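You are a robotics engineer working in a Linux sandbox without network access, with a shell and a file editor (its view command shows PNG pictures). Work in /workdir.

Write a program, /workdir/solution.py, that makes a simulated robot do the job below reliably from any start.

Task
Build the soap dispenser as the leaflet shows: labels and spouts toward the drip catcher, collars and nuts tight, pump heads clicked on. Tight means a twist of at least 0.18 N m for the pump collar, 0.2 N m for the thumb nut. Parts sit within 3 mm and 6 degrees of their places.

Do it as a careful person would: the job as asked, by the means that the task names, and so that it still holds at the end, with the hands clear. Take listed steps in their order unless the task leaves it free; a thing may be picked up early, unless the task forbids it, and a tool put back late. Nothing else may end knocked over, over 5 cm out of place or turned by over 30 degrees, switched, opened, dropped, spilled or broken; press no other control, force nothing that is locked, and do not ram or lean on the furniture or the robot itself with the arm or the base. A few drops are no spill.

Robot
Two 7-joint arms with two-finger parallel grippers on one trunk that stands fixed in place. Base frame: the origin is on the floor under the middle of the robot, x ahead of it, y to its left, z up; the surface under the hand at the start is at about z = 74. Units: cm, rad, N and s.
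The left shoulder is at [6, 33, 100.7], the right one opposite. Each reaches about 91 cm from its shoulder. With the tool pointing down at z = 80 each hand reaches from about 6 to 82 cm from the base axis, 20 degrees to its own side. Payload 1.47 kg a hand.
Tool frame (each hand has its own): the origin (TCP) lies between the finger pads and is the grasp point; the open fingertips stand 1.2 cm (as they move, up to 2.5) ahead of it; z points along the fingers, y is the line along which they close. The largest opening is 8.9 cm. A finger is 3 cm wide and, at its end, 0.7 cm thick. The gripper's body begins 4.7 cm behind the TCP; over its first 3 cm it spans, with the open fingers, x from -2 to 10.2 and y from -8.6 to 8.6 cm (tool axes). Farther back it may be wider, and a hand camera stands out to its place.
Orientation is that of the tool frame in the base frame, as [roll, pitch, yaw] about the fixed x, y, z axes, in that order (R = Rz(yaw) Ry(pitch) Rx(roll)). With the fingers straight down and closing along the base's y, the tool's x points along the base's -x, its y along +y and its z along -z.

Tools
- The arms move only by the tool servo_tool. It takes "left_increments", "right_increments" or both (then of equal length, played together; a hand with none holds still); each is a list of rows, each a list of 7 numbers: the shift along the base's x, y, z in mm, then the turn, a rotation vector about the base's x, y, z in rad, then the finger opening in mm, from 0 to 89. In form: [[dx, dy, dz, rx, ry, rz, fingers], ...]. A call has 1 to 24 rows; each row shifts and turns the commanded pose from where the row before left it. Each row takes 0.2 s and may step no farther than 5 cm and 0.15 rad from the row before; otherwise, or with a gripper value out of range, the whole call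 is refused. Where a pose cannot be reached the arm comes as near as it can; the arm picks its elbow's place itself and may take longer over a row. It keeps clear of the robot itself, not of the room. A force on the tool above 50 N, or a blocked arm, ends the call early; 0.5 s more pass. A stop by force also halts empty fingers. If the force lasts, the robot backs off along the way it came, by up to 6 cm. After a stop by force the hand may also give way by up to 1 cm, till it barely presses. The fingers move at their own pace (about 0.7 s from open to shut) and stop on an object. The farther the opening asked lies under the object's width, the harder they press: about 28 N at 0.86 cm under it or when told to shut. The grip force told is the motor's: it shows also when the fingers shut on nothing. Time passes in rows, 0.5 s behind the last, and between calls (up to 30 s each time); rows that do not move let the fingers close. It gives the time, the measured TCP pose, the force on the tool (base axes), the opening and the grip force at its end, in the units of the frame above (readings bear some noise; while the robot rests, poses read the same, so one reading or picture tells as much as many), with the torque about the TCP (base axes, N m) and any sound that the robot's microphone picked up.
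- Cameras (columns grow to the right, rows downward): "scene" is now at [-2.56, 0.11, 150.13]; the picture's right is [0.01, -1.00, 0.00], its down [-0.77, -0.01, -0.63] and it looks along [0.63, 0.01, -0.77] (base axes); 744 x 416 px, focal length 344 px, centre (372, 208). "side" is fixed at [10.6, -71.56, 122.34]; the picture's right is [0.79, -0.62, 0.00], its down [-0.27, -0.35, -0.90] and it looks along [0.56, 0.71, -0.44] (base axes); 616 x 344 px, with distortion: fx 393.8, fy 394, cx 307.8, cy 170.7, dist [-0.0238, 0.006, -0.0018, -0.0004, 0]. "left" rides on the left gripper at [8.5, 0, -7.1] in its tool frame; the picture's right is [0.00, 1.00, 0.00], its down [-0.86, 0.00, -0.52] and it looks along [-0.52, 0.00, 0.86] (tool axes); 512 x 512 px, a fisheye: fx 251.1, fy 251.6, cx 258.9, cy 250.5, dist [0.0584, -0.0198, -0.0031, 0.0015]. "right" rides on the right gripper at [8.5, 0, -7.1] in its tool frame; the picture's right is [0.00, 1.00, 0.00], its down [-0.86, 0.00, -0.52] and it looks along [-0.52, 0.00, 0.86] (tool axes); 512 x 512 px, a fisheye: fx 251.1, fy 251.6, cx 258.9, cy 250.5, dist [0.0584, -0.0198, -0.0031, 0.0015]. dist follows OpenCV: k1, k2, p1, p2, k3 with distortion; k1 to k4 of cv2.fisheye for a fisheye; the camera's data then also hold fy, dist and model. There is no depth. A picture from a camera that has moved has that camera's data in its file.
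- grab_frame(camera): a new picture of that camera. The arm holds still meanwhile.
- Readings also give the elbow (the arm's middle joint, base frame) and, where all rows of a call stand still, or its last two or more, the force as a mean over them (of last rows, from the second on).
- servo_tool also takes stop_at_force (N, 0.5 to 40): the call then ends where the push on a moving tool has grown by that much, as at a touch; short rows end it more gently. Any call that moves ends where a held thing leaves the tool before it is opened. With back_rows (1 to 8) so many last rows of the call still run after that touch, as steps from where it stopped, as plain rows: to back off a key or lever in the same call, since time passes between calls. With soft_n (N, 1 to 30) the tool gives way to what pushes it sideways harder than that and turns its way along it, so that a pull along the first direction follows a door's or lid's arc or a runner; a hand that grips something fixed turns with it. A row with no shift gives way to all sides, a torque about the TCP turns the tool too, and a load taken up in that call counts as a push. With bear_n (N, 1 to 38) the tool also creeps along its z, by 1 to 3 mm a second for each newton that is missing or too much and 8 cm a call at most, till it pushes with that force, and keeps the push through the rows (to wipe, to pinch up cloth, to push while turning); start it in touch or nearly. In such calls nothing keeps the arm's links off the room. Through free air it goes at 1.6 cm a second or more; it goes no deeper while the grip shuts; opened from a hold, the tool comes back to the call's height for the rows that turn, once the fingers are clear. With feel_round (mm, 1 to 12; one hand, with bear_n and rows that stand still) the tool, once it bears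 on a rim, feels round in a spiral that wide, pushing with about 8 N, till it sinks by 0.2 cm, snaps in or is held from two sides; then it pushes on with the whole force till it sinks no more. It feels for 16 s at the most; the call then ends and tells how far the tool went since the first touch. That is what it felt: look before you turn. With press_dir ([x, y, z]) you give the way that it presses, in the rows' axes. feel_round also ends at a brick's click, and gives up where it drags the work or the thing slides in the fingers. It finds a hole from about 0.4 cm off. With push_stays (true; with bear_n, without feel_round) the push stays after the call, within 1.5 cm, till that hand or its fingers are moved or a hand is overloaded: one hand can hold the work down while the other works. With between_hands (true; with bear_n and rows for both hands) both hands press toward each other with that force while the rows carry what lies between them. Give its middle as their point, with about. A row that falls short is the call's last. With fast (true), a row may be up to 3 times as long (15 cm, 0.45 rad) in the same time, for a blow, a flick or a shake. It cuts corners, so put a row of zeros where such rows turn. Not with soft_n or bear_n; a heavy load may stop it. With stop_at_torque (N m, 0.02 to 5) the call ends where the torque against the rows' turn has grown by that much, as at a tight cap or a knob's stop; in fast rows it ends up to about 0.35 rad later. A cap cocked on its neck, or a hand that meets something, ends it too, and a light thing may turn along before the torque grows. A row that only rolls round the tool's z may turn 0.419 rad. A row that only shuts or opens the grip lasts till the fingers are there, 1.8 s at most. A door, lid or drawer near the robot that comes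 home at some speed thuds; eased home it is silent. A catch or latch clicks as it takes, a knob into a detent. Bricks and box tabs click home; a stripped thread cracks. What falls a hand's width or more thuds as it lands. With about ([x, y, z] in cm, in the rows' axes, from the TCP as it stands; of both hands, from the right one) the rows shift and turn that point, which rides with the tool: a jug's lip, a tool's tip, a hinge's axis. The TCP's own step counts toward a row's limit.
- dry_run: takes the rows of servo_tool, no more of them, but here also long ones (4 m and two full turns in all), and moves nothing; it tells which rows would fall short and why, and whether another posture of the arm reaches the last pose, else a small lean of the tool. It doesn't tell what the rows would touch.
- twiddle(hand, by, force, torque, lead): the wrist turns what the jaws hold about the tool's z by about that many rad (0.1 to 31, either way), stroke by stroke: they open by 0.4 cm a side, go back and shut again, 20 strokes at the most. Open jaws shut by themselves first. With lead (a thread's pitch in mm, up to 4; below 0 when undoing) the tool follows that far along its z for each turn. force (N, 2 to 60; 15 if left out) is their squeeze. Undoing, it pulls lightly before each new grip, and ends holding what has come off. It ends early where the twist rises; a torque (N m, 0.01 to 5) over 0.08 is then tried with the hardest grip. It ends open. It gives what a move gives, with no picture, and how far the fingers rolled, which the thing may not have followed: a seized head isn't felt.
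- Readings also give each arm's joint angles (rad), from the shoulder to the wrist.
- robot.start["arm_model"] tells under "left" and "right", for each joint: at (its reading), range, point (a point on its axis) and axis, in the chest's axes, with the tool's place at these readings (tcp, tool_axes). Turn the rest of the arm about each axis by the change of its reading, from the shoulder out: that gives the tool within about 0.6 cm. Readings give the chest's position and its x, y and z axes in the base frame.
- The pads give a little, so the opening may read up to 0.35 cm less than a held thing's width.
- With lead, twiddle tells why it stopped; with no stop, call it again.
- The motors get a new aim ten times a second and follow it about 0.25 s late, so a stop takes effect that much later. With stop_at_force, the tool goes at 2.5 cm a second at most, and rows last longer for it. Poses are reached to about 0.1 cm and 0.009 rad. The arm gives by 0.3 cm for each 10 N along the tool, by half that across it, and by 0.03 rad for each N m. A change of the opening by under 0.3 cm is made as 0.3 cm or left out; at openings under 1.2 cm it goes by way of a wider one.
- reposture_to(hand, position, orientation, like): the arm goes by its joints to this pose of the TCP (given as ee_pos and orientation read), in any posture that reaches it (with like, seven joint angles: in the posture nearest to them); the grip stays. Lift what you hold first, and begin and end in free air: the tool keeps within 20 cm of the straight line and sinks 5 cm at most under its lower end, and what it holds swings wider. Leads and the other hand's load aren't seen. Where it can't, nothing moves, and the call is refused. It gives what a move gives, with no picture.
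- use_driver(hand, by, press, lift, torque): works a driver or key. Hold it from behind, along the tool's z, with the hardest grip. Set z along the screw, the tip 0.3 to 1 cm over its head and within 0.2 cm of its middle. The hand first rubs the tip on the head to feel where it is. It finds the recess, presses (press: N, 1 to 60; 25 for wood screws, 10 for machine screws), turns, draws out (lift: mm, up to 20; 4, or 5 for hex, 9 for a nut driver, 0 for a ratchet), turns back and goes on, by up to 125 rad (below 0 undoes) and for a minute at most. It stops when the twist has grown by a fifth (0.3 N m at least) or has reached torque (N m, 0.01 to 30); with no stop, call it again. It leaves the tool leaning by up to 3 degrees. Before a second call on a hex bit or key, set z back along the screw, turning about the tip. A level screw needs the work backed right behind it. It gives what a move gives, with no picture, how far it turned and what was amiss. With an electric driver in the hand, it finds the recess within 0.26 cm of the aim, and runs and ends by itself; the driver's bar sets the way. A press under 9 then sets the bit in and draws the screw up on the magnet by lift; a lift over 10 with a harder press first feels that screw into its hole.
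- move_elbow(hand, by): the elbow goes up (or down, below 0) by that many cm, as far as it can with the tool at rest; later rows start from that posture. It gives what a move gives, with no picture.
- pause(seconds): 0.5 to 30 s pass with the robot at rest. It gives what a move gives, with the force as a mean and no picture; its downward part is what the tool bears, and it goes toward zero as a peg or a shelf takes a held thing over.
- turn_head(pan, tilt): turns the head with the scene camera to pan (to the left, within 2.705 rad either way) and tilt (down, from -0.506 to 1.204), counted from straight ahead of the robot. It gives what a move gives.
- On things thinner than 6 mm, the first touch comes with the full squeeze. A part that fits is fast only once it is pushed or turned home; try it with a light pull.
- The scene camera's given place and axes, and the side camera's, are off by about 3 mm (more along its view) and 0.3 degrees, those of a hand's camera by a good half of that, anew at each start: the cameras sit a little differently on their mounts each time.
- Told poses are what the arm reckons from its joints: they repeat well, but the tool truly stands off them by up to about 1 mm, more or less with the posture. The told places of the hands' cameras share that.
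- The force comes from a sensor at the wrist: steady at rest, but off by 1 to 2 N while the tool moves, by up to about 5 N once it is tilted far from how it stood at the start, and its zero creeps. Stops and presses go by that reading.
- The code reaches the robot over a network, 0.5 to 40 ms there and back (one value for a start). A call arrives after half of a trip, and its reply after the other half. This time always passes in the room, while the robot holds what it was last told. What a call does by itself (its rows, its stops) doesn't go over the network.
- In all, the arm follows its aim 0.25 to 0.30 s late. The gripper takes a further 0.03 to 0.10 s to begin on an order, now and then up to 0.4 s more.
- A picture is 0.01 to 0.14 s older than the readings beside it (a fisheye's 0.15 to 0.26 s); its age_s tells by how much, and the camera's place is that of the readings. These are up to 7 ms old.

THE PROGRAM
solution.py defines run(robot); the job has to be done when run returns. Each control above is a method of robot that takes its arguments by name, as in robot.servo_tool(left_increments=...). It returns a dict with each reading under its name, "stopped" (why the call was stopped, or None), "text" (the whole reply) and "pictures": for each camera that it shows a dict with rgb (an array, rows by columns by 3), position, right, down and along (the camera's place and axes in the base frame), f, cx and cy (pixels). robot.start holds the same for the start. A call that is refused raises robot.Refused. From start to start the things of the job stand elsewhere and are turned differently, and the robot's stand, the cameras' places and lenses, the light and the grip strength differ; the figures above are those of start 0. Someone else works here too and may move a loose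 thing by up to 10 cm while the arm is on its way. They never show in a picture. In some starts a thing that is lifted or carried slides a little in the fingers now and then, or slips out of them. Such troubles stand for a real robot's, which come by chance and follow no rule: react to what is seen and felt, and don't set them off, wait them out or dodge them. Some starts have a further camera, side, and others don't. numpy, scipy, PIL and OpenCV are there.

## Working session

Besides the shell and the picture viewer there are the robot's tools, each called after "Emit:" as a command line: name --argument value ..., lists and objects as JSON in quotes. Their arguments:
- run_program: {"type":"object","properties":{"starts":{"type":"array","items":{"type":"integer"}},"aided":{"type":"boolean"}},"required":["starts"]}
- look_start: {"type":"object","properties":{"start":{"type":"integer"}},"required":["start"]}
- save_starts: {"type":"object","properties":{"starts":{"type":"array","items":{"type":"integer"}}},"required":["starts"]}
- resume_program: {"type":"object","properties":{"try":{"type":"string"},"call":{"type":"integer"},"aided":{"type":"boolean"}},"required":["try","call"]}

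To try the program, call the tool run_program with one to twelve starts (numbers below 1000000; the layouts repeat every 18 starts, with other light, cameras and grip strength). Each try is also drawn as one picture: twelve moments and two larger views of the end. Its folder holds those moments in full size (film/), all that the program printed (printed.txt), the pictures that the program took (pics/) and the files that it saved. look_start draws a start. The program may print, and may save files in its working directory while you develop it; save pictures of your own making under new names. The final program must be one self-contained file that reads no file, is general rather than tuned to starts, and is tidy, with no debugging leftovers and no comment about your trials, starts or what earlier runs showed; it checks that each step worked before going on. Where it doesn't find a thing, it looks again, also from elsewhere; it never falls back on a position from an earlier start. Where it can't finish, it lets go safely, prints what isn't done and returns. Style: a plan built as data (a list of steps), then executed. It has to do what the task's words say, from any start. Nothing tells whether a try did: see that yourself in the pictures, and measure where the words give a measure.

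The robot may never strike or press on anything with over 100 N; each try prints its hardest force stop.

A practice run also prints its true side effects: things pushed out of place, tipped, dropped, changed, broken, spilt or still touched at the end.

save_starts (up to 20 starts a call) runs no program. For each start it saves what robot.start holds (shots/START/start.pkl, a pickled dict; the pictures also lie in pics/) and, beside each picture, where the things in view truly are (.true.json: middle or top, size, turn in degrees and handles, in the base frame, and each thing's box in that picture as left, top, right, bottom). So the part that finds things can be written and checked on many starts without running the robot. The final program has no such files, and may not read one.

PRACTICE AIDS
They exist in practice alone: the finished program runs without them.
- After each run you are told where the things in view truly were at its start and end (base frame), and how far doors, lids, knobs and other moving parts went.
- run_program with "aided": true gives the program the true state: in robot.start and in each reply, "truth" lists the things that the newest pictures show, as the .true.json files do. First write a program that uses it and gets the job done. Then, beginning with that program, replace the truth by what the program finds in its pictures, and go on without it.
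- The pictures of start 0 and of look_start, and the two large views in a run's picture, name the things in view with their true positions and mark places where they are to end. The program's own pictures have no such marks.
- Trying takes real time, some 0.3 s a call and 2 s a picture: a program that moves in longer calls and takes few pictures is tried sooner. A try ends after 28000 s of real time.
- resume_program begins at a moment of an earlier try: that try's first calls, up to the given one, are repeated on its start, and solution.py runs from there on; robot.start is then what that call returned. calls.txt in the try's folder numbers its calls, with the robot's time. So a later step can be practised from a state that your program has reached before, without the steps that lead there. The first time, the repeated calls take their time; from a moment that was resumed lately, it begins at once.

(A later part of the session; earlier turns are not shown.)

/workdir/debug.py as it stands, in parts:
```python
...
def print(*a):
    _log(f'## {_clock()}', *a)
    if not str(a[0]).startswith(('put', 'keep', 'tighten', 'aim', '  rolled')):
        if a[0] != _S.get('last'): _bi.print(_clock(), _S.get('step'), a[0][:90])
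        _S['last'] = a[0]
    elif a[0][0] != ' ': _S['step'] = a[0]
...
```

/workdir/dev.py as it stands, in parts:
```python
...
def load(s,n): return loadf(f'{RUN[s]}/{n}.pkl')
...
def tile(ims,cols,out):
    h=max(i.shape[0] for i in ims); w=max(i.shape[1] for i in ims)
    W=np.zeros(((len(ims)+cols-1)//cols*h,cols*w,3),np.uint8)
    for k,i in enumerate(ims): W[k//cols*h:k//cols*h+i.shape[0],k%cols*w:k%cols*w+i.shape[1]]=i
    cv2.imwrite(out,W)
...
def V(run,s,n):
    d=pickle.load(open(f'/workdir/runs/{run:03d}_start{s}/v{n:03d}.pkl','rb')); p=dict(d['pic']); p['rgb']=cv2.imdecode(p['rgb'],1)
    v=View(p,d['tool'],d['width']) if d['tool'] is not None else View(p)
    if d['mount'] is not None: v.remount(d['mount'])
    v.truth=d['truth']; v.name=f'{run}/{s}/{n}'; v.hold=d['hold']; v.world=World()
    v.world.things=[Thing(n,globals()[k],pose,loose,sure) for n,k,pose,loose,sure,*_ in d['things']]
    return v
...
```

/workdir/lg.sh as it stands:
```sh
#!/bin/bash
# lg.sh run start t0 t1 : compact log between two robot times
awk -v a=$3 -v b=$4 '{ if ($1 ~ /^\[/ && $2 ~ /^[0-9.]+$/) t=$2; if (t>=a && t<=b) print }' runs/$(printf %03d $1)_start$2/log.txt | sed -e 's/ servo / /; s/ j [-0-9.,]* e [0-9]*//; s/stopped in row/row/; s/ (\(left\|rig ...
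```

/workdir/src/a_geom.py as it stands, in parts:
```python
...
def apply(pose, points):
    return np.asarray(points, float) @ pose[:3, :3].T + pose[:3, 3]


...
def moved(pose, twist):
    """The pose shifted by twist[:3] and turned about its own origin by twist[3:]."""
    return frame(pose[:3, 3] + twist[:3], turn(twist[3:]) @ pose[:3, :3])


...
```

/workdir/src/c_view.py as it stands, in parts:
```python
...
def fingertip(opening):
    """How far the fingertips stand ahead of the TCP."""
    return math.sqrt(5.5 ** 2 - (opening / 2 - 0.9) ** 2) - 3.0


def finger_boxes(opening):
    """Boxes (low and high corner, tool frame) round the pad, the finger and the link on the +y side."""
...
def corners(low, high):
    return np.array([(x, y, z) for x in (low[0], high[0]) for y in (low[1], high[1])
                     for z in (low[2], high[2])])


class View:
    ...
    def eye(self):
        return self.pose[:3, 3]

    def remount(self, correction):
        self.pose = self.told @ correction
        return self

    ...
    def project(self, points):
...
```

```bash
cd /workdir; ./lg.sh 17 1 178 206 150 | grep -v "base m\|  look"; cat > t14.py <<'E'
from dev import *
ims=[]
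for s in (8,11,1,3):
    v=V(17,s,2); im=np.clip(255*(v.rgb/255)**0.6,0,255).astype(np.uint8)[250:480,60:450,::-1]
    ims.append(cv2.resize(im,None,fx=1.8,fy=1.8,interpolation=cv2.INTER_CUBIC))
tile(ims,2,'v/a.png')
E
python t14.py
```

```text
[67] 178.2 l n21  p 42.02,45.97,105.99 a -0,15.2,0.3 F -0.2,-0.1,0.5 w 8.88
[68] 183.8 r n24  p 47.19,16.4,97.82 a 121.2,0.1,0.1 F 0.2,-0.1,0.1 w 4.37
[69] 185.4 r n5  p 47.2,16.46,93 a 121.2,0.1,0.1 F 0.3,-0.1,-0.2 w 4.37
   pin conditioner True m0.76 s1.00 (47.07,16.52,74.00 y130.7 t0.0) TRUE [47.1, 16.5] z[74.0, 85.0] y132.0 t0
[71] 187.0 r n5  p 47.07,16.47,92.02 a 120.8,0.1,0.2 F 0.2,-0.2,-0.1 w 4.37
[72] 191.2 r n18 stop=6 p 47.09,16.46,85.97 a 120.8,-0.2,-0.2 F 0.1,-0.5,0.2 w 4.37
   lower over -0.02 goal [47.07 16.52 85.99]
   pin conditioner True m0.71 s0.87 (47.05,16.51,74.00 y130.7 t0.0) TRUE [47.1, 16.5] z[74.0, 85.0] y132.0 t0
[74] 192.9 r n3  p 47.09,16.47,85.98 a 120.8,-0.1,-0.3 F -0.1,-0.2,0 w 2.48
   pin conditioner True m0.73 s0.70 (47.09,16.53,74.00 y130.6 t0.0) TRUE [47.1, 16.5] z[74.0, 85.0] y132.0 t0
[76] 195.3 r n9  p 47.09,16.46,92.96 a 120.8,-0.2,-0.2 F 0.4,-0.3,-2.6 w 2.48
[77] 200.7 r n24  p 58.1,-8.68,90.73 a -9.3,-0.1,-0.2 F 0.3,-0.4,-2.8 w 2.48
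[78] 201.5 r n1  p 58.11,-8.68,90.74 a -9.3,-0.1,-0.2 F 0.3,-0.1,-2.7 w 2.48
   sinking CONDITIONER 0.12
   held conditioner  (58.15,-8.69,78.76 y0.5 t0.1) TRUE [58.2, -8.8] z[78.7, 89.7] y-3.0 t0
```

View /workdir/v/a.png

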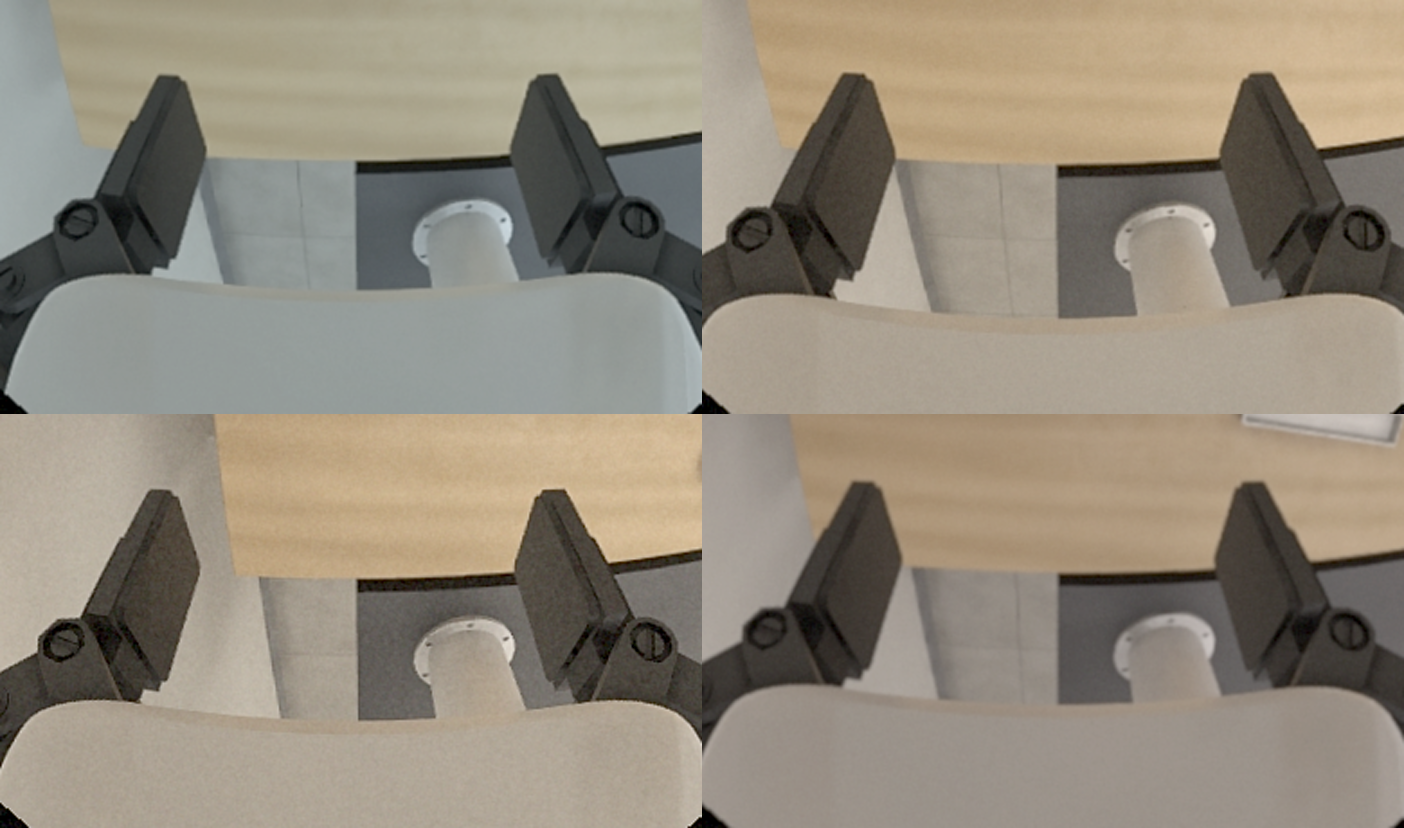

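```bash
cd /workdir; python slides.py 17 0.25 | grep -v holds; grep -h "rolled [0-9.]* sunk" runs/017_*/log.txt | awk '{printf "%s/%s ", $4, $6}'; echo; grep -h "left th" runs/017*/log.txt | grep servo | cut -c1-100; ./lg.sh 17 3 735 775 140 | grep -v "base m\|  look" | head -20
```

```text
017_start1 v028 conditioner d [0.09 0.09 0.06] yaw -5 tilt 0 w 2.48 2.48
017_start1 v036 conditioner d [ 0.06  0.01 -0.01] yaw -2 tilt 0 w 2.48 2.48
017_start1 v048 pump tube d [-0.13 -0.05  0.26] yaw -2 tilt 0 w 1.4 1.36
017_start10 v060 pump collar d [-0.02  0.02 -0.27] yaw -1 tilt 1 w 3.2 3.2
017_start10 v087 thumb nut d [-0.02 -0.03 -0.04] yaw -7 tilt 0 w 2.68 2.6
017_start11 v031 drip catcher d [ 0.25 -0.01  0.06] yaw 0 tilt 5 w 0.32 0.28
12.6/0.51 12.7/0.52 12.8/0.50 37.7/0.35 37.9/0.30 12.6/0.55 12.7/0.52 12.6/0.49 37.9/0.59 37.9/0.32 12.9/0.45 12.5/0.54 12.8/0.54 38.0/0.51 37.9/0.52 12.6/0.38 12.8/0.49 12.9/0.47 12.8/0.33 12.3/0.50 12.4/0.53 38.2/0.57 37.5/0.48 
[81] 193.0 l servo n9  p 74.65,3.71,92.46 a 27,24,0.1 F 0.4,0.2,0 w 0.0 j 0.2,1.1,0.9 e 114 stopped 
[256] 741.8 l servo n9  p 57.6,38.2,83.46 a -86.8,-0,0.2 F -0.3,-0.2,0 w 0.32 j 0.3,0.8,-1.8 e 126 s
[252] 738.4 l n18 stop=6 p 57.57,38.27,76.4 a -86.8,-0,-0.1 F 0.2,-0.4,0.1 w 6.28
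   lower over -0.01 goal [57.6  38.21 76.41]
   pin lock bar True m0.86 s0.77 (57.59,38.21,74.00 y3.0 t0.0) TRUE [57.6, 38.2] z[74.0, 74.9] y3.0 t0
[254] 740.0 l n3  p 57.58,38.26,76.42 a -86.9,0,-0.1 F -0.2,-0.5,-0.1 w 4.99
   pin lock bar True m0.84 s0.74 (57.57,38.23,74.00 y3.0 t0.0) TRUE [57.6, 38.2] z[74.0, 74.9] y3.0 t0
[256] 741.8 l n9  p 57.6,38.2,83.46 a -86.8,-0,0.2 F -0.3,-0.2,0 w 0.32 row 7: the held thing left the tool
## 741.8   again: it slipped out of the fingers
[257] 743.2 l n3  p 57.6,38.21,83.46 a -86.8,-0,0.2 F -0.1,-0.1,0 w 1.79
[258] 748.6 l n24  p 50.07,37.56,97.44 a 5.9,20.2,-0.2 F -0.1,-0.7,-0.1 w 1.79
[259] 749.6 l n2  p 50.08,37.56,97.43 a 5.9,20.1,-0.1 F -0.1,-0.4,-0.1 w 1.79
[260] 751.4 l n3  p 50.07,37.55,97.43 a 5.9,20.1,-0.1 F -0.2,-0.5,0 w 8.83
   plan lock bar 0.0s 0.7 l True (65.01,5.00,84.55 y-0.2 t0.0) [-87.   0.   0.] -90
[262] 756.9 l n24  p 57.52,38.2,83.38 a -86.9,-0,0 F 0.2,-0.5,-0.1 w 6.23
[263] 757.9 l n2  p 57.52,38.2,83.4 a -86.9,-0,0 F 0.1,-0.6,-0.1 w 6.23
   pin lock bar True m0.91 s1.00 (57.57,38.26,74.00 y3.2 t0.0) TRUE [57.6, 38.2] z[74.0, 74.9] y3.0 t0
[265] 759.6 l n5  p 57.61,38.19,82.42 a -86.9,-0,0 F -0.1,-0.4,0.1 w 6.23
[266] 763.8 l n18 stop=6 p 57.62,38.18,76.38 a -86.8,-0,0 F -0.1,-0.2,-0.1 w 6.23
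   lower over -0.03 goal [57.57 38.26 76.41]
   pin lock bar True m0.84 s0.74 (57.56,38.25,74.00 y3.2 t0.0) TRUE [57.6, 38.2] z[74.0, 74.9] y3.0 t0
[268] 765.4 l n3  p 57.59,38.17,76.38 a -86.9,0,-0 F -0.2,0,-0.2 w 4.99
```

```bash
cd /workdir; cat > t14.py <<'E'
from dev import *
v=V(17,3,12); print(v.tool is not None); D=pickle.load(open('runs/017_start3/v012.pkl','rb')); print(D['width'],fingertip(D['width']))
v=V(17,3,20); D=pickle.load(open('runs/017_start3/v020.pkl','rb')); print(D['width'])
for n in range(2,30):
    D=pickle.load(open(f'runs/017_start3/v{n:03d}.pkl','rb')); print(n,D['width'],end='; ')
v=V(17,3,2); D=pickle.load(open('runs/017_start3/v002.pkl','rb')); v.remount(moved(np.eye(4),np.array([0.02,0.19,-0.22,-.0005,.00017,0])))
x0,y0,sc=70,275,7
im=cv2.resize(np.clip(255*(v.rgb/110)**0.7,0,255).astype(np.uint8)[y0:y0+135,x0:x0+130,::-1],None,fx=sc,fy=sc,interpolation=cv2.INTER_CUBIC)
for low,high in finger_boxes(D['width'])[:1]:
  for side in (1,-1):
    C=corners(low,high)*(1,side,1)
    for a in C:
        for b in C:
            if (a!=b).sum()==1:
                for p in v.project(apply(v.tool,np.linspace(a,b,8))): cv2.circle(im,tuple((((p-(x0,y0)+.5)*sc-.5)*16).astype(int)),24,(0,0,255),-1,cv2.LINE_AA,4)
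cv2.imwrite('v/a.png',im)
E
python t14.py
```

```text
True
8.88 1.2093229859444135
2.48
2 8.88; 3 8.88; 4 8.88; 5 8.88; 6 8.88; 7 8.88; 8 8.88; 9 8.88; 10 8.88; 11 8.88; 12 8.88; 13 8.88; 14 8.88; 15 8.88; 16 2.44; 17 2.44; 18 0.32; 19 0.28; 20 2.48; 21 8.88; 22 8.88; 23 8.88; 24 4.37; 25 4.37; 26 2.39; 27 2.39; 28 4.39; 29 8.88; 
```

View /workdir/v/a.png

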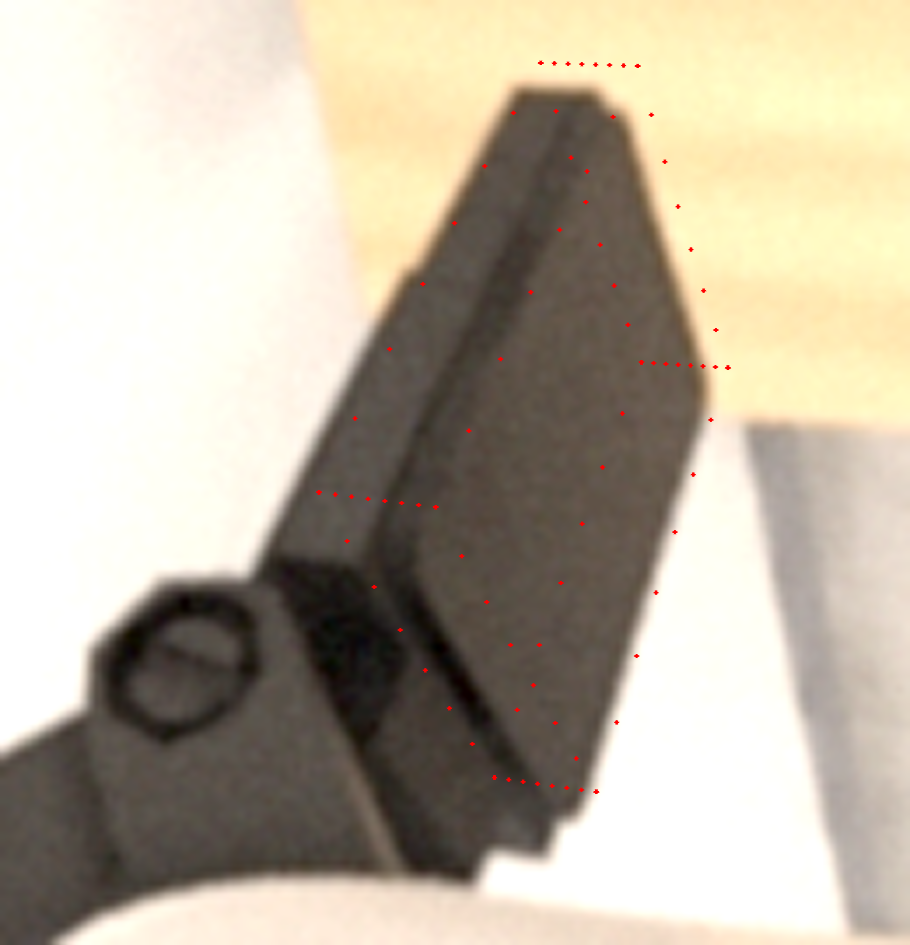

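```bash
cd /workdir && ./build.sh && wc -l src/*.py && cat build.sh && cat src/a_geom.py src/b_shape.py src/c_view.py
```

```text
1673 solution.py
   75 src/a_geom.py
  143 src/b_shape.py
  176 src/c_view.py
  138 src/d_parts.py
  122 src/e_find.py
  141 src/f_hand.py
  130 src/g_world.py
  130 src/h_plan.py
  128 src/i_arm.py
  440 src/j_job.py
   50 src/k_main.py
 1673 total
#!/bin/bash
cd /workdir; cat src/[a-k]_*.py > solution.py; [ "$1" = d ] && cat debug.py >> solution.py; [ -n "$2" ] && cat $2 >> solution.py; python -c "import ast;ast.parse(open('solution.py').read())" && wc -l solution.py
import copy
import math
from contextlib import suppress
from dataclasses import dataclass
from functools import cache, cached_property
from itertools import product

import cv2
import numpy as np
from scipy.spatial.transform import Rotation

rad = math.radians
UP = np.array([0.0, 0.0, 1.0])
TABLE = 74.0
BENCH = (22.0, 102.0, -72.0, 72.0)


# ---------------------------------------------------------------- frames

def turn(vector):
    return Rotation.from_rotvec(vector).as_matrix()


def turn_between(new, old):
    return Rotation.from_matrix(new[:3, :3] @ old[:3, :3].T).as_rotvec()


def frame(position, rotation):
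    out = np.eye(4)
    out[:3, :3], out[:3, 3] = rotation, position
    return out


def upright(x, y, z, yaw=0.0):
    return frame((x, y, z), turn(UP * yaw))


def apply(pose, points):
    return np.asarray(points, float) @ pose[:3, :3].T + pose[:3, 3]


def inverse(pose):
    return np.linalg.inv(pose)


def moved(pose, twist):
    """The pose shifted by twist[:3] and turned about its own origin by twist[3:]."""
    return frame(pose[:3, 3] + twist[:3], turn(twist[3:]) @ pose[:3, :3])


def shifted(poses, shift):
    out = np.array(poses)
    out[..., :3, 3] += shift
    return out


def yaw_of(pose):
    return math.atan2(pose[1, 0], pose[0, 0])


def heading(angle):
    return np.array([math.cos(angle), math.sin(angle), 0.0])


def bearing(vector):
    return math.atan2(vector[1], vector[0])


def wrap(angle, period=2 * math.pi):
    return (angle + period / 2) % period - period / 2


def apart(a, b):
    """The level distance between two poses."""
    return math.hypot(*(a[:2, 3] - b[:2, 3]))


# ---------------------------------------------------------------- shapes

def box_points(low, high, spacing):
    """Points all over the faces of a box."""
    axes = [np.linspace(a, b, math.ceil((b - a) / spacing) + 1) for a, b in zip(low, high)]
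    points = np.stack(np.meshgrid(*axes), -1).reshape(-1, 3)
    return points[((points == low) | (points == high)).any(1)]


@dataclass(frozen=True)
class Prism:
    """An upright prism on a rectangle with rounded corners; a cylinder if they take it all."""
    half_x: float
    half_y: float
    corner: float
    foot: float
    top: float
    x: float = 0.0
    y: float = 0.0

    def gap(self, points):
        """Level distance from the wall, below 0 inside."""
        q = np.abs(points[..., :2] - (self.x, self.y)) - (self.half_x, self.half_y) + self.corner
        return np.linalg.norm(np.maximum(q, 0), axis=-1) + np.minimum(q.max(-1), 0) - self.corner

    def holds(self, points, slack):
        z = points[..., 2]
        return (self.gap(points) < slack) & (z > self.foot - slack) & (z < self.top + slack)

    def distance(self, points, margin):
        """How near the nearest point comes to the prism, widened by the margin."""
        level = self.gap(points) - margin
        height = np.maximum(self.foot - points[:, 2], points[:, 2] - self.top)
        return (np.hypot(np.maximum(level, 0), np.maximum(height, 0))
                + np.minimum(np.maximum(level, height), 0)).min()

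    def skin(self):
        points = box_points((-self.half_x, -self.half_y, self.foot), (self.half_x, self.half_y, self.top), 1.4)
        if self.corner == self.half_x:
            points[:, :2] /= np.maximum(np.hypot(*points[:, :2].T) / self.corner, 1)[:, None]
        return points + (self.x, self.y, 0)

    def rim(self, z, inside=0):
        """Edge samples (point, direction, sign) round the wall; inside: +1 lighter, -1 darker."""
        if self.corner == self.half_x == self.half_y:
            angles = np.linspace(0, 2 * math.pi, int(10 + 12 * self.corner), endpoint=False)
            rows = [(*(self.corner * heading(a)), *heading(a + math.pi / 2)) for a in angles]
        else:
            rows = []
            for side in range(4):
                out, half = (self.half_x, self.half_y)[::-1 if side % 2 else 1]
                half -= self.corner + min(0.3, half / 2)
                normal, along = heading(side * math.pi / 2), heading((side + 1) * math.pi / 2)
                rows += [(*(out * normal + s * along), *along)
                         for s in np.linspace(-half, half, int(2 + 3.5 * math.sqrt(half)))]
        return np.column_stack([rows, np.full(len(rows), inside)]) + (self.x, self.y, z, 0, 0, 0, 0)

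    def flanks(self, eye):
        """Edge samples on the two upright outlines that are seen from the eye."""
        if self.gap(eye) < 0.1:
            return np.zeros((0, 7))
        angles = np.linspace(0.01, 2 * math.pi, 72)
        normals = np.column_stack([np.cos(angles), np.sin(angles)])
        core = np.array([self.half_x, self.half_y]) - self.corner
        wall = np.sign(normals) * core + normals * self.corner + (self.x, self.y)
        sight = np.arctan2(*(wall - eye[:2]).T[::-1]) - bearing((self.x, self.y) - eye[:2])
        height = self.top - self.foot
        levels = self.foot + height * np.linspace(0.15, 0.85, int(1 + 2.5 * math.sqrt(height)))
        return np.array([(*wall[pick(wrap(sight))], z, 0, 0, 1, 0)
                         for pick in (np.argmin, np.argmax) for z in levels])


class Pebble(Prism):
    """A box that is rounded along all its edges."""

    @cached_property
    def core(self):
        half = np.array([self.half_x, self.half_y, (self.top - self.foot) / 2])
        return np.array([self.x, self.y, self.foot + half[2]]), half - self.corner

    def holds(self, points, slack):
        middle, half = self.core
        return np.linalg.norm(np.maximum(np.abs(points - middle) - half, 0), axis=-1) < self.corner + slack

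    def flanks(self, eye):
        """Edge samples all round the outline that is seen from the eye."""
        (middle, half), rows = self.core, []
        for axis, first, second, side in product(range(3), *[(-1, 1)] * 3):
            along, u, v = np.roll(np.eye(3), -axis, 0) * [[1], [first], [second]]
            edge = middle + half * (u + v)
            sight = (eye - edge) @ np.array([u, v]).T
            angle = wrap(bearing(sight) + side * math.acos(min(1.0, self.corner / np.linalg.norm(sight))))
            if 0 <= angle <= math.pi / 2:
                edge = edge + self.corner * (u * math.cos(angle) + v * math.sin(angle))
                rows += [(*(edge + s * half * along), *along, 0) for s in np.linspace(-0.95, 0.95, 9)]
        return np.reshape(rows, (-1, 7))


def cylinder(radius, foot, top, x=0.0, y=0.0):
    return Prism(radius, radius, radius, foot, top, x, y)


def block(half_x, half_y, foot, top, x=0.0, y=0.0):
    return Prism(half_x, half_y, 0.0, foot, top, x, y)


def hidden(points, eye, solids):
    """Which points lie behind one of the solids."""
    ways = (eye - points)[..., None, :]
    steps = np.r_[np.geomspace(0.15, 2, 10), np.arange(2.6, 22, 0.7)][:, None]
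    line = points[..., None, :] + ways * np.minimum(steps / np.linalg.norm(ways, axis=-1, keepdims=True), 1)
    out = np.zeros(points.shape[:-1], bool)
    for solid in solids:
        out |= solid.holds(line, -0.03).any(-1)
    return out


@dataclass(frozen=True, eq=False)
class Shape:
    """Solids with their edges, in a frame at the middle of the thing's foot."""
    solids: tuple
    rims: tuple
    outlined: tuple = ()
    opaque: bool = True
    soft_rims: tuple = ()      # good for finding the thing, too soft to measure by

    @cached_property
    def skin(self):
        return np.vstack([solid.skin() for solid in self.solids])

    @cached_property
    def radius(self):
        return np.hypot(*self.skin[:, :2].T).max()

    @cached_property
    def height(self):
        return self.skin[:, 2].max()

    def edges(self, eye):
        rows = np.vstack([*self.rims, *(self.solids[i].flanks(eye) for i in self.outlined)])
        return rows[~hidden(rows[:, :3], eye, self.solids)] if self.opaque else rows


# ---------------------------------------------------------------- pictures

def fingertip(opening):
    """How far the fingertips stand ahead of the TCP."""
    return math.sqrt(5.5 ** 2 - (opening / 2 - 0.9) ** 2) - 3.0


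def finger_boxes(opening):
    """Boxes (low and high corner, tool frame) round the pad, the finger and the link on the +y side."""
    y, z = opening / 2, fingertip(opening)
    return [((-1.45, y, z - 3.6), (1.45, y + 0.7, z)),
            ((-1.0, y, z - 4.6), (1.0, y + 1.35, z - 1.5)),
            ((-1.2, y + 0.4, z - 6.0), (1.2, y + 2.2, z - 3.8)),
            ((-1.2, y + 1.0, z - 7.5), (1.2, y + 3.8, z - 5.1))]


def grid(area, cell, z):
    """Points at height z that cover the area (least x, most x, least y, most y)."""
    xs, ys = np.meshgrid(np.arange(*area[:2], cell), np.arange(*area[2:], cell), indexing="ij")
    return np.dstack([xs, ys, np.full_like(xs, z)])


def corners(low, high):
    return np.array([(x, y, z) for x in (low[0], high[0]) for y in (low[1], high[1])
                     for z in (low[2], high[2])])


class View:
    """A picture and its camera; for a hand's camera also the tool pose and the finger opening."""

    def __init__(self, picture, tool=None, opening=None):
        self.rgb = np.asarray(picture["rgb"], np.float32)
        u, _, vt = np.linalg.svd(np.array([picture["right"], picture["down"], picture["along"]]).T)
        self.told = self.pose = frame(picture["position"], u @ vt)
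        self.focal = np.array([picture["f"], picture.get("fy", picture["f"])])
        self.centre = np.array([picture["cx"], picture["cy"]]) - 0.5
        self.fisheye = picture["dist"] if picture.get("model") == "fisheye" else None
        self.tool, self.screens = tool, ()
        self.clear = self.room_mask(opening)
        self.colours = self.relative_colours()

    @property
    def eye(self):
        return self.pose[:3, 3]

    def remount(self, correction):
        self.pose = self.told @ correction
        return self

    def past(self, screens):
        """The same view, blind wherever one of these (pose, solids) stands in the way."""
        twin = copy.copy(self)
        twin.screens = screens
        return twin

    def project(self, points):
        q = (points - self.eye) @ self.pose[:3, :3]
        if self.fisheye is None:
            return q[..., :2] / np.maximum(q[..., 2:], 1e-3) * self.focal + self.centre
        off = np.hypot(q[..., 0], q[..., 1]) + 1e-9
        angle = np.minimum(np.arctan2(off, q[..., 2]), 1.5)
        bent = angle * np.polyval([*self.fisheye[::-1], 1], angle ** 2)
        return q[..., :2] * (bent / off)[..., None] * self.focal + self.centre

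    def room_mask(self, opening):
        """1 where the picture shows the room, 0 on the hand itself and outside the lens's circle."""
        mask = np.ones(self.rgb.shape[:2], np.uint8)
        if self.tool is not None:
            rows, cols = np.indices(mask.shape)
            mask[np.hypot(cols - self.centre[0], rows - self.centre[1]) > 1.1 * self.focal[0]] = 0
            body = self.project(apply(self.tool, [(3.6, 0, -5.0)]))[0]
            mask[int(body[1]):] = 0
            for box in finger_boxes(opening):
                for side in (1, -1):
                    outline = self.project(apply(self.tool, corners(*box) * (1, side, 1)))
                    cv2.fillConvexPoly(mask, cv2.convexHull(outline.round().astype(np.int32)), 0)
        return cv2.erode(mask, np.ones((5, 5), np.uint8), borderValue=0).astype(np.float32)

    def relative_colours(self):
        """Brightness, redness and blueness of each pixel, as logs against the table's wood."""
        logs = np.log(self.rgb + 4)
        image = np.dstack([logs.mean(2), logs[..., 0] - logs[..., 1], logs[..., 2] - logs[..., 1]])
        bench = grid(BENCH, 1.5, TABLE)
        found = self.sample(image, self.project(bench))[self.sees(bench)]
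        wood = np.median(found, 0)
        for _ in range(3):
            off = np.linalg.norm(found[:, 1:] - wood[1:], axis=1)
            wood = np.median(found[off <= max(0.12, np.percentile(off, 20))], 0)
        return image - wood

    def sees(self, points):
        seen = self.sample(self.clear, self.project(points)) > 0.99
        for pose, solids in self.screens:
            back = inverse(pose)
            seen &= ~hidden(apply(back, points), apply(back, self.eye), solids)
        return seen

    def worth(self, points):
        """How much the view tells of level faces at these points: about 1 from 30 cm above."""
        sight = self.eye - points
        return (self.sample(self.clear, self.project(points))
                * 900 * np.maximum(sight[..., 2], 0) / np.linalg.norm(sight, axis=-1) ** 3)

    @staticmethod
    def sample(image, pixels, mode=cv2.INTER_LINEAR):
        pixels = np.asarray(pixels, np.float32)
        out = cv2.remap(image, pixels.reshape(len(pixels), -1, 2), None, mode)
        return out.reshape(pixels.shape[:-1] + image.shape[2:])

    def find_edges(self, shape, pose, reach):
        """Look for the shape's edges within reach pixels of where the pose puts them.

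        Gives the points, their normals in the picture, how far off each edge lies and its strength.
        """
        rows = shape.edges(apply(inverse(pose), self.eye))
        points = apply(pose, rows[:, :3])
        pixels = self.project(points)
        along = self.project(apply(pose, rows[:, :3] + 0.01 * rows[:, 3:6])) - pixels
        along /= np.linalg.norm(along, axis=1, keepdims=True) + 1e-12
        normals = np.column_stack([along[:, 1], -along[:, 0]])
        steps = np.arange(-reach - 1, reach + 1.01, 0.25)
        line = pixels[:, None] + steps[:, None] * normals[:, None]
        left, middle, right = (self.sample(self.rgb, line + k * along[:, None], cv2.INTER_CUBIC)
                               for k in (-1, 0, 1))
        profile = (left + middle + right) / 3
        level = profile.mean((1, 2), keepdims=True) + 50
        slope = (profile[:, 4:] - profile[:, :-4]) / level
        askew = np.sqrt((((right - left) / (2 * level))[:, 3:-3] ** 2).mean(2))
        sign = rows[:, 6:]
        size = np.where(sign == 0, np.sqrt((slope ** 2).mean(2)), np.maximum(sign * slope.mean(2), 0))
        before, here, after = size[:, :-2], size[:, 1:-1], size[:, 2:]
        steps = steps[3:-3]
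        merit = here * (here >= before) * (here >= after) * np.exp(-0.5 * (steps / reach) ** 2)
        best = np.arange(len(rows)), merit.argmax(1)
        bend = before[best] - 2 * here[best] + after[best] - 1e-9
        offsets = steps[best[1]] + 0.25 * np.clip(0.5 * (before[best] - after[best]) / bend, -1, 1)
        strength = (np.clip((here[best] - 0.012) / 0.05, 0, 1) * (merit[best] > 0)
                    / (1 + (2 * askew[best] / (here[best] + 0.02)) ** 4))
        seen = self.sees(points)
        return points[seen], normals[seen], offsets[seen], strength[seen]

    def drift(self, points, normals, twists, origin):
        """Pixels that each edge moves along its normal for a unit of each twist about the origin."""
        shifts = twists[:, None, :3] + np.cross(twists[:, None, 3:], points - origin)
        return ((self.project(points + 1e-4 * shifts) - self.project(points)) * normals).sum(2).T / 1e-4


def robust_step(slopes, offsets, strength, reach, state, spread):
    """The change of state that best explains the edge offsets, with a prior of this spread."""
    step = np.zeros(len(state))
    for width in np.geomspace(reach, max(0.4, reach / 5), 8):
        weight = 0.4 * strength / (1 + ((offsets - slopes @ step) / width) ** 2) ** 2
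        step = np.linalg.solve((slopes.T * weight) @ slopes + np.diag(spread ** -2.0),
                               (slopes.T * weight) @ offsets - state / spread ** 2)
    return step


def fit(shape, pose, views, twists, spread, reaches=(6, 4, 2.5, 2)):
    """Move the pose by the given twists till the shape's edges lie on those in the views."""
    state, spread = np.zeros(len(twists)), np.array(spread, float)
    for reach in reaches:
        now = moved(pose, state @ twists)
        found = [view.find_edges(shape, now, reach) for view in views]
        slopes = np.vstack([view.drift(*f[:2], twists, now[:3, 3]) for view, f in zip(views, found)])
        offsets, strength = (np.concatenate([f[i] for f in found]) for i in (2, 3))
        state += robust_step(slopes, offsets, strength, reach, state, spread)
    return moved(pose, state @ twists)


def support(shape, pose, view):
    """The share of the shape's edges that the view bears out, and the share that it could show."""
    _, _, offsets, strength = view.find_edges(shape, pose, 2)
    count = len(shape.edges(apply(inverse(pose), view.eye)))
    return (strength * np.exp(-0.5 * (offsets / 0.9) ** 2)).sum() / max(len(offsets), 1), len(offsets) / count
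```

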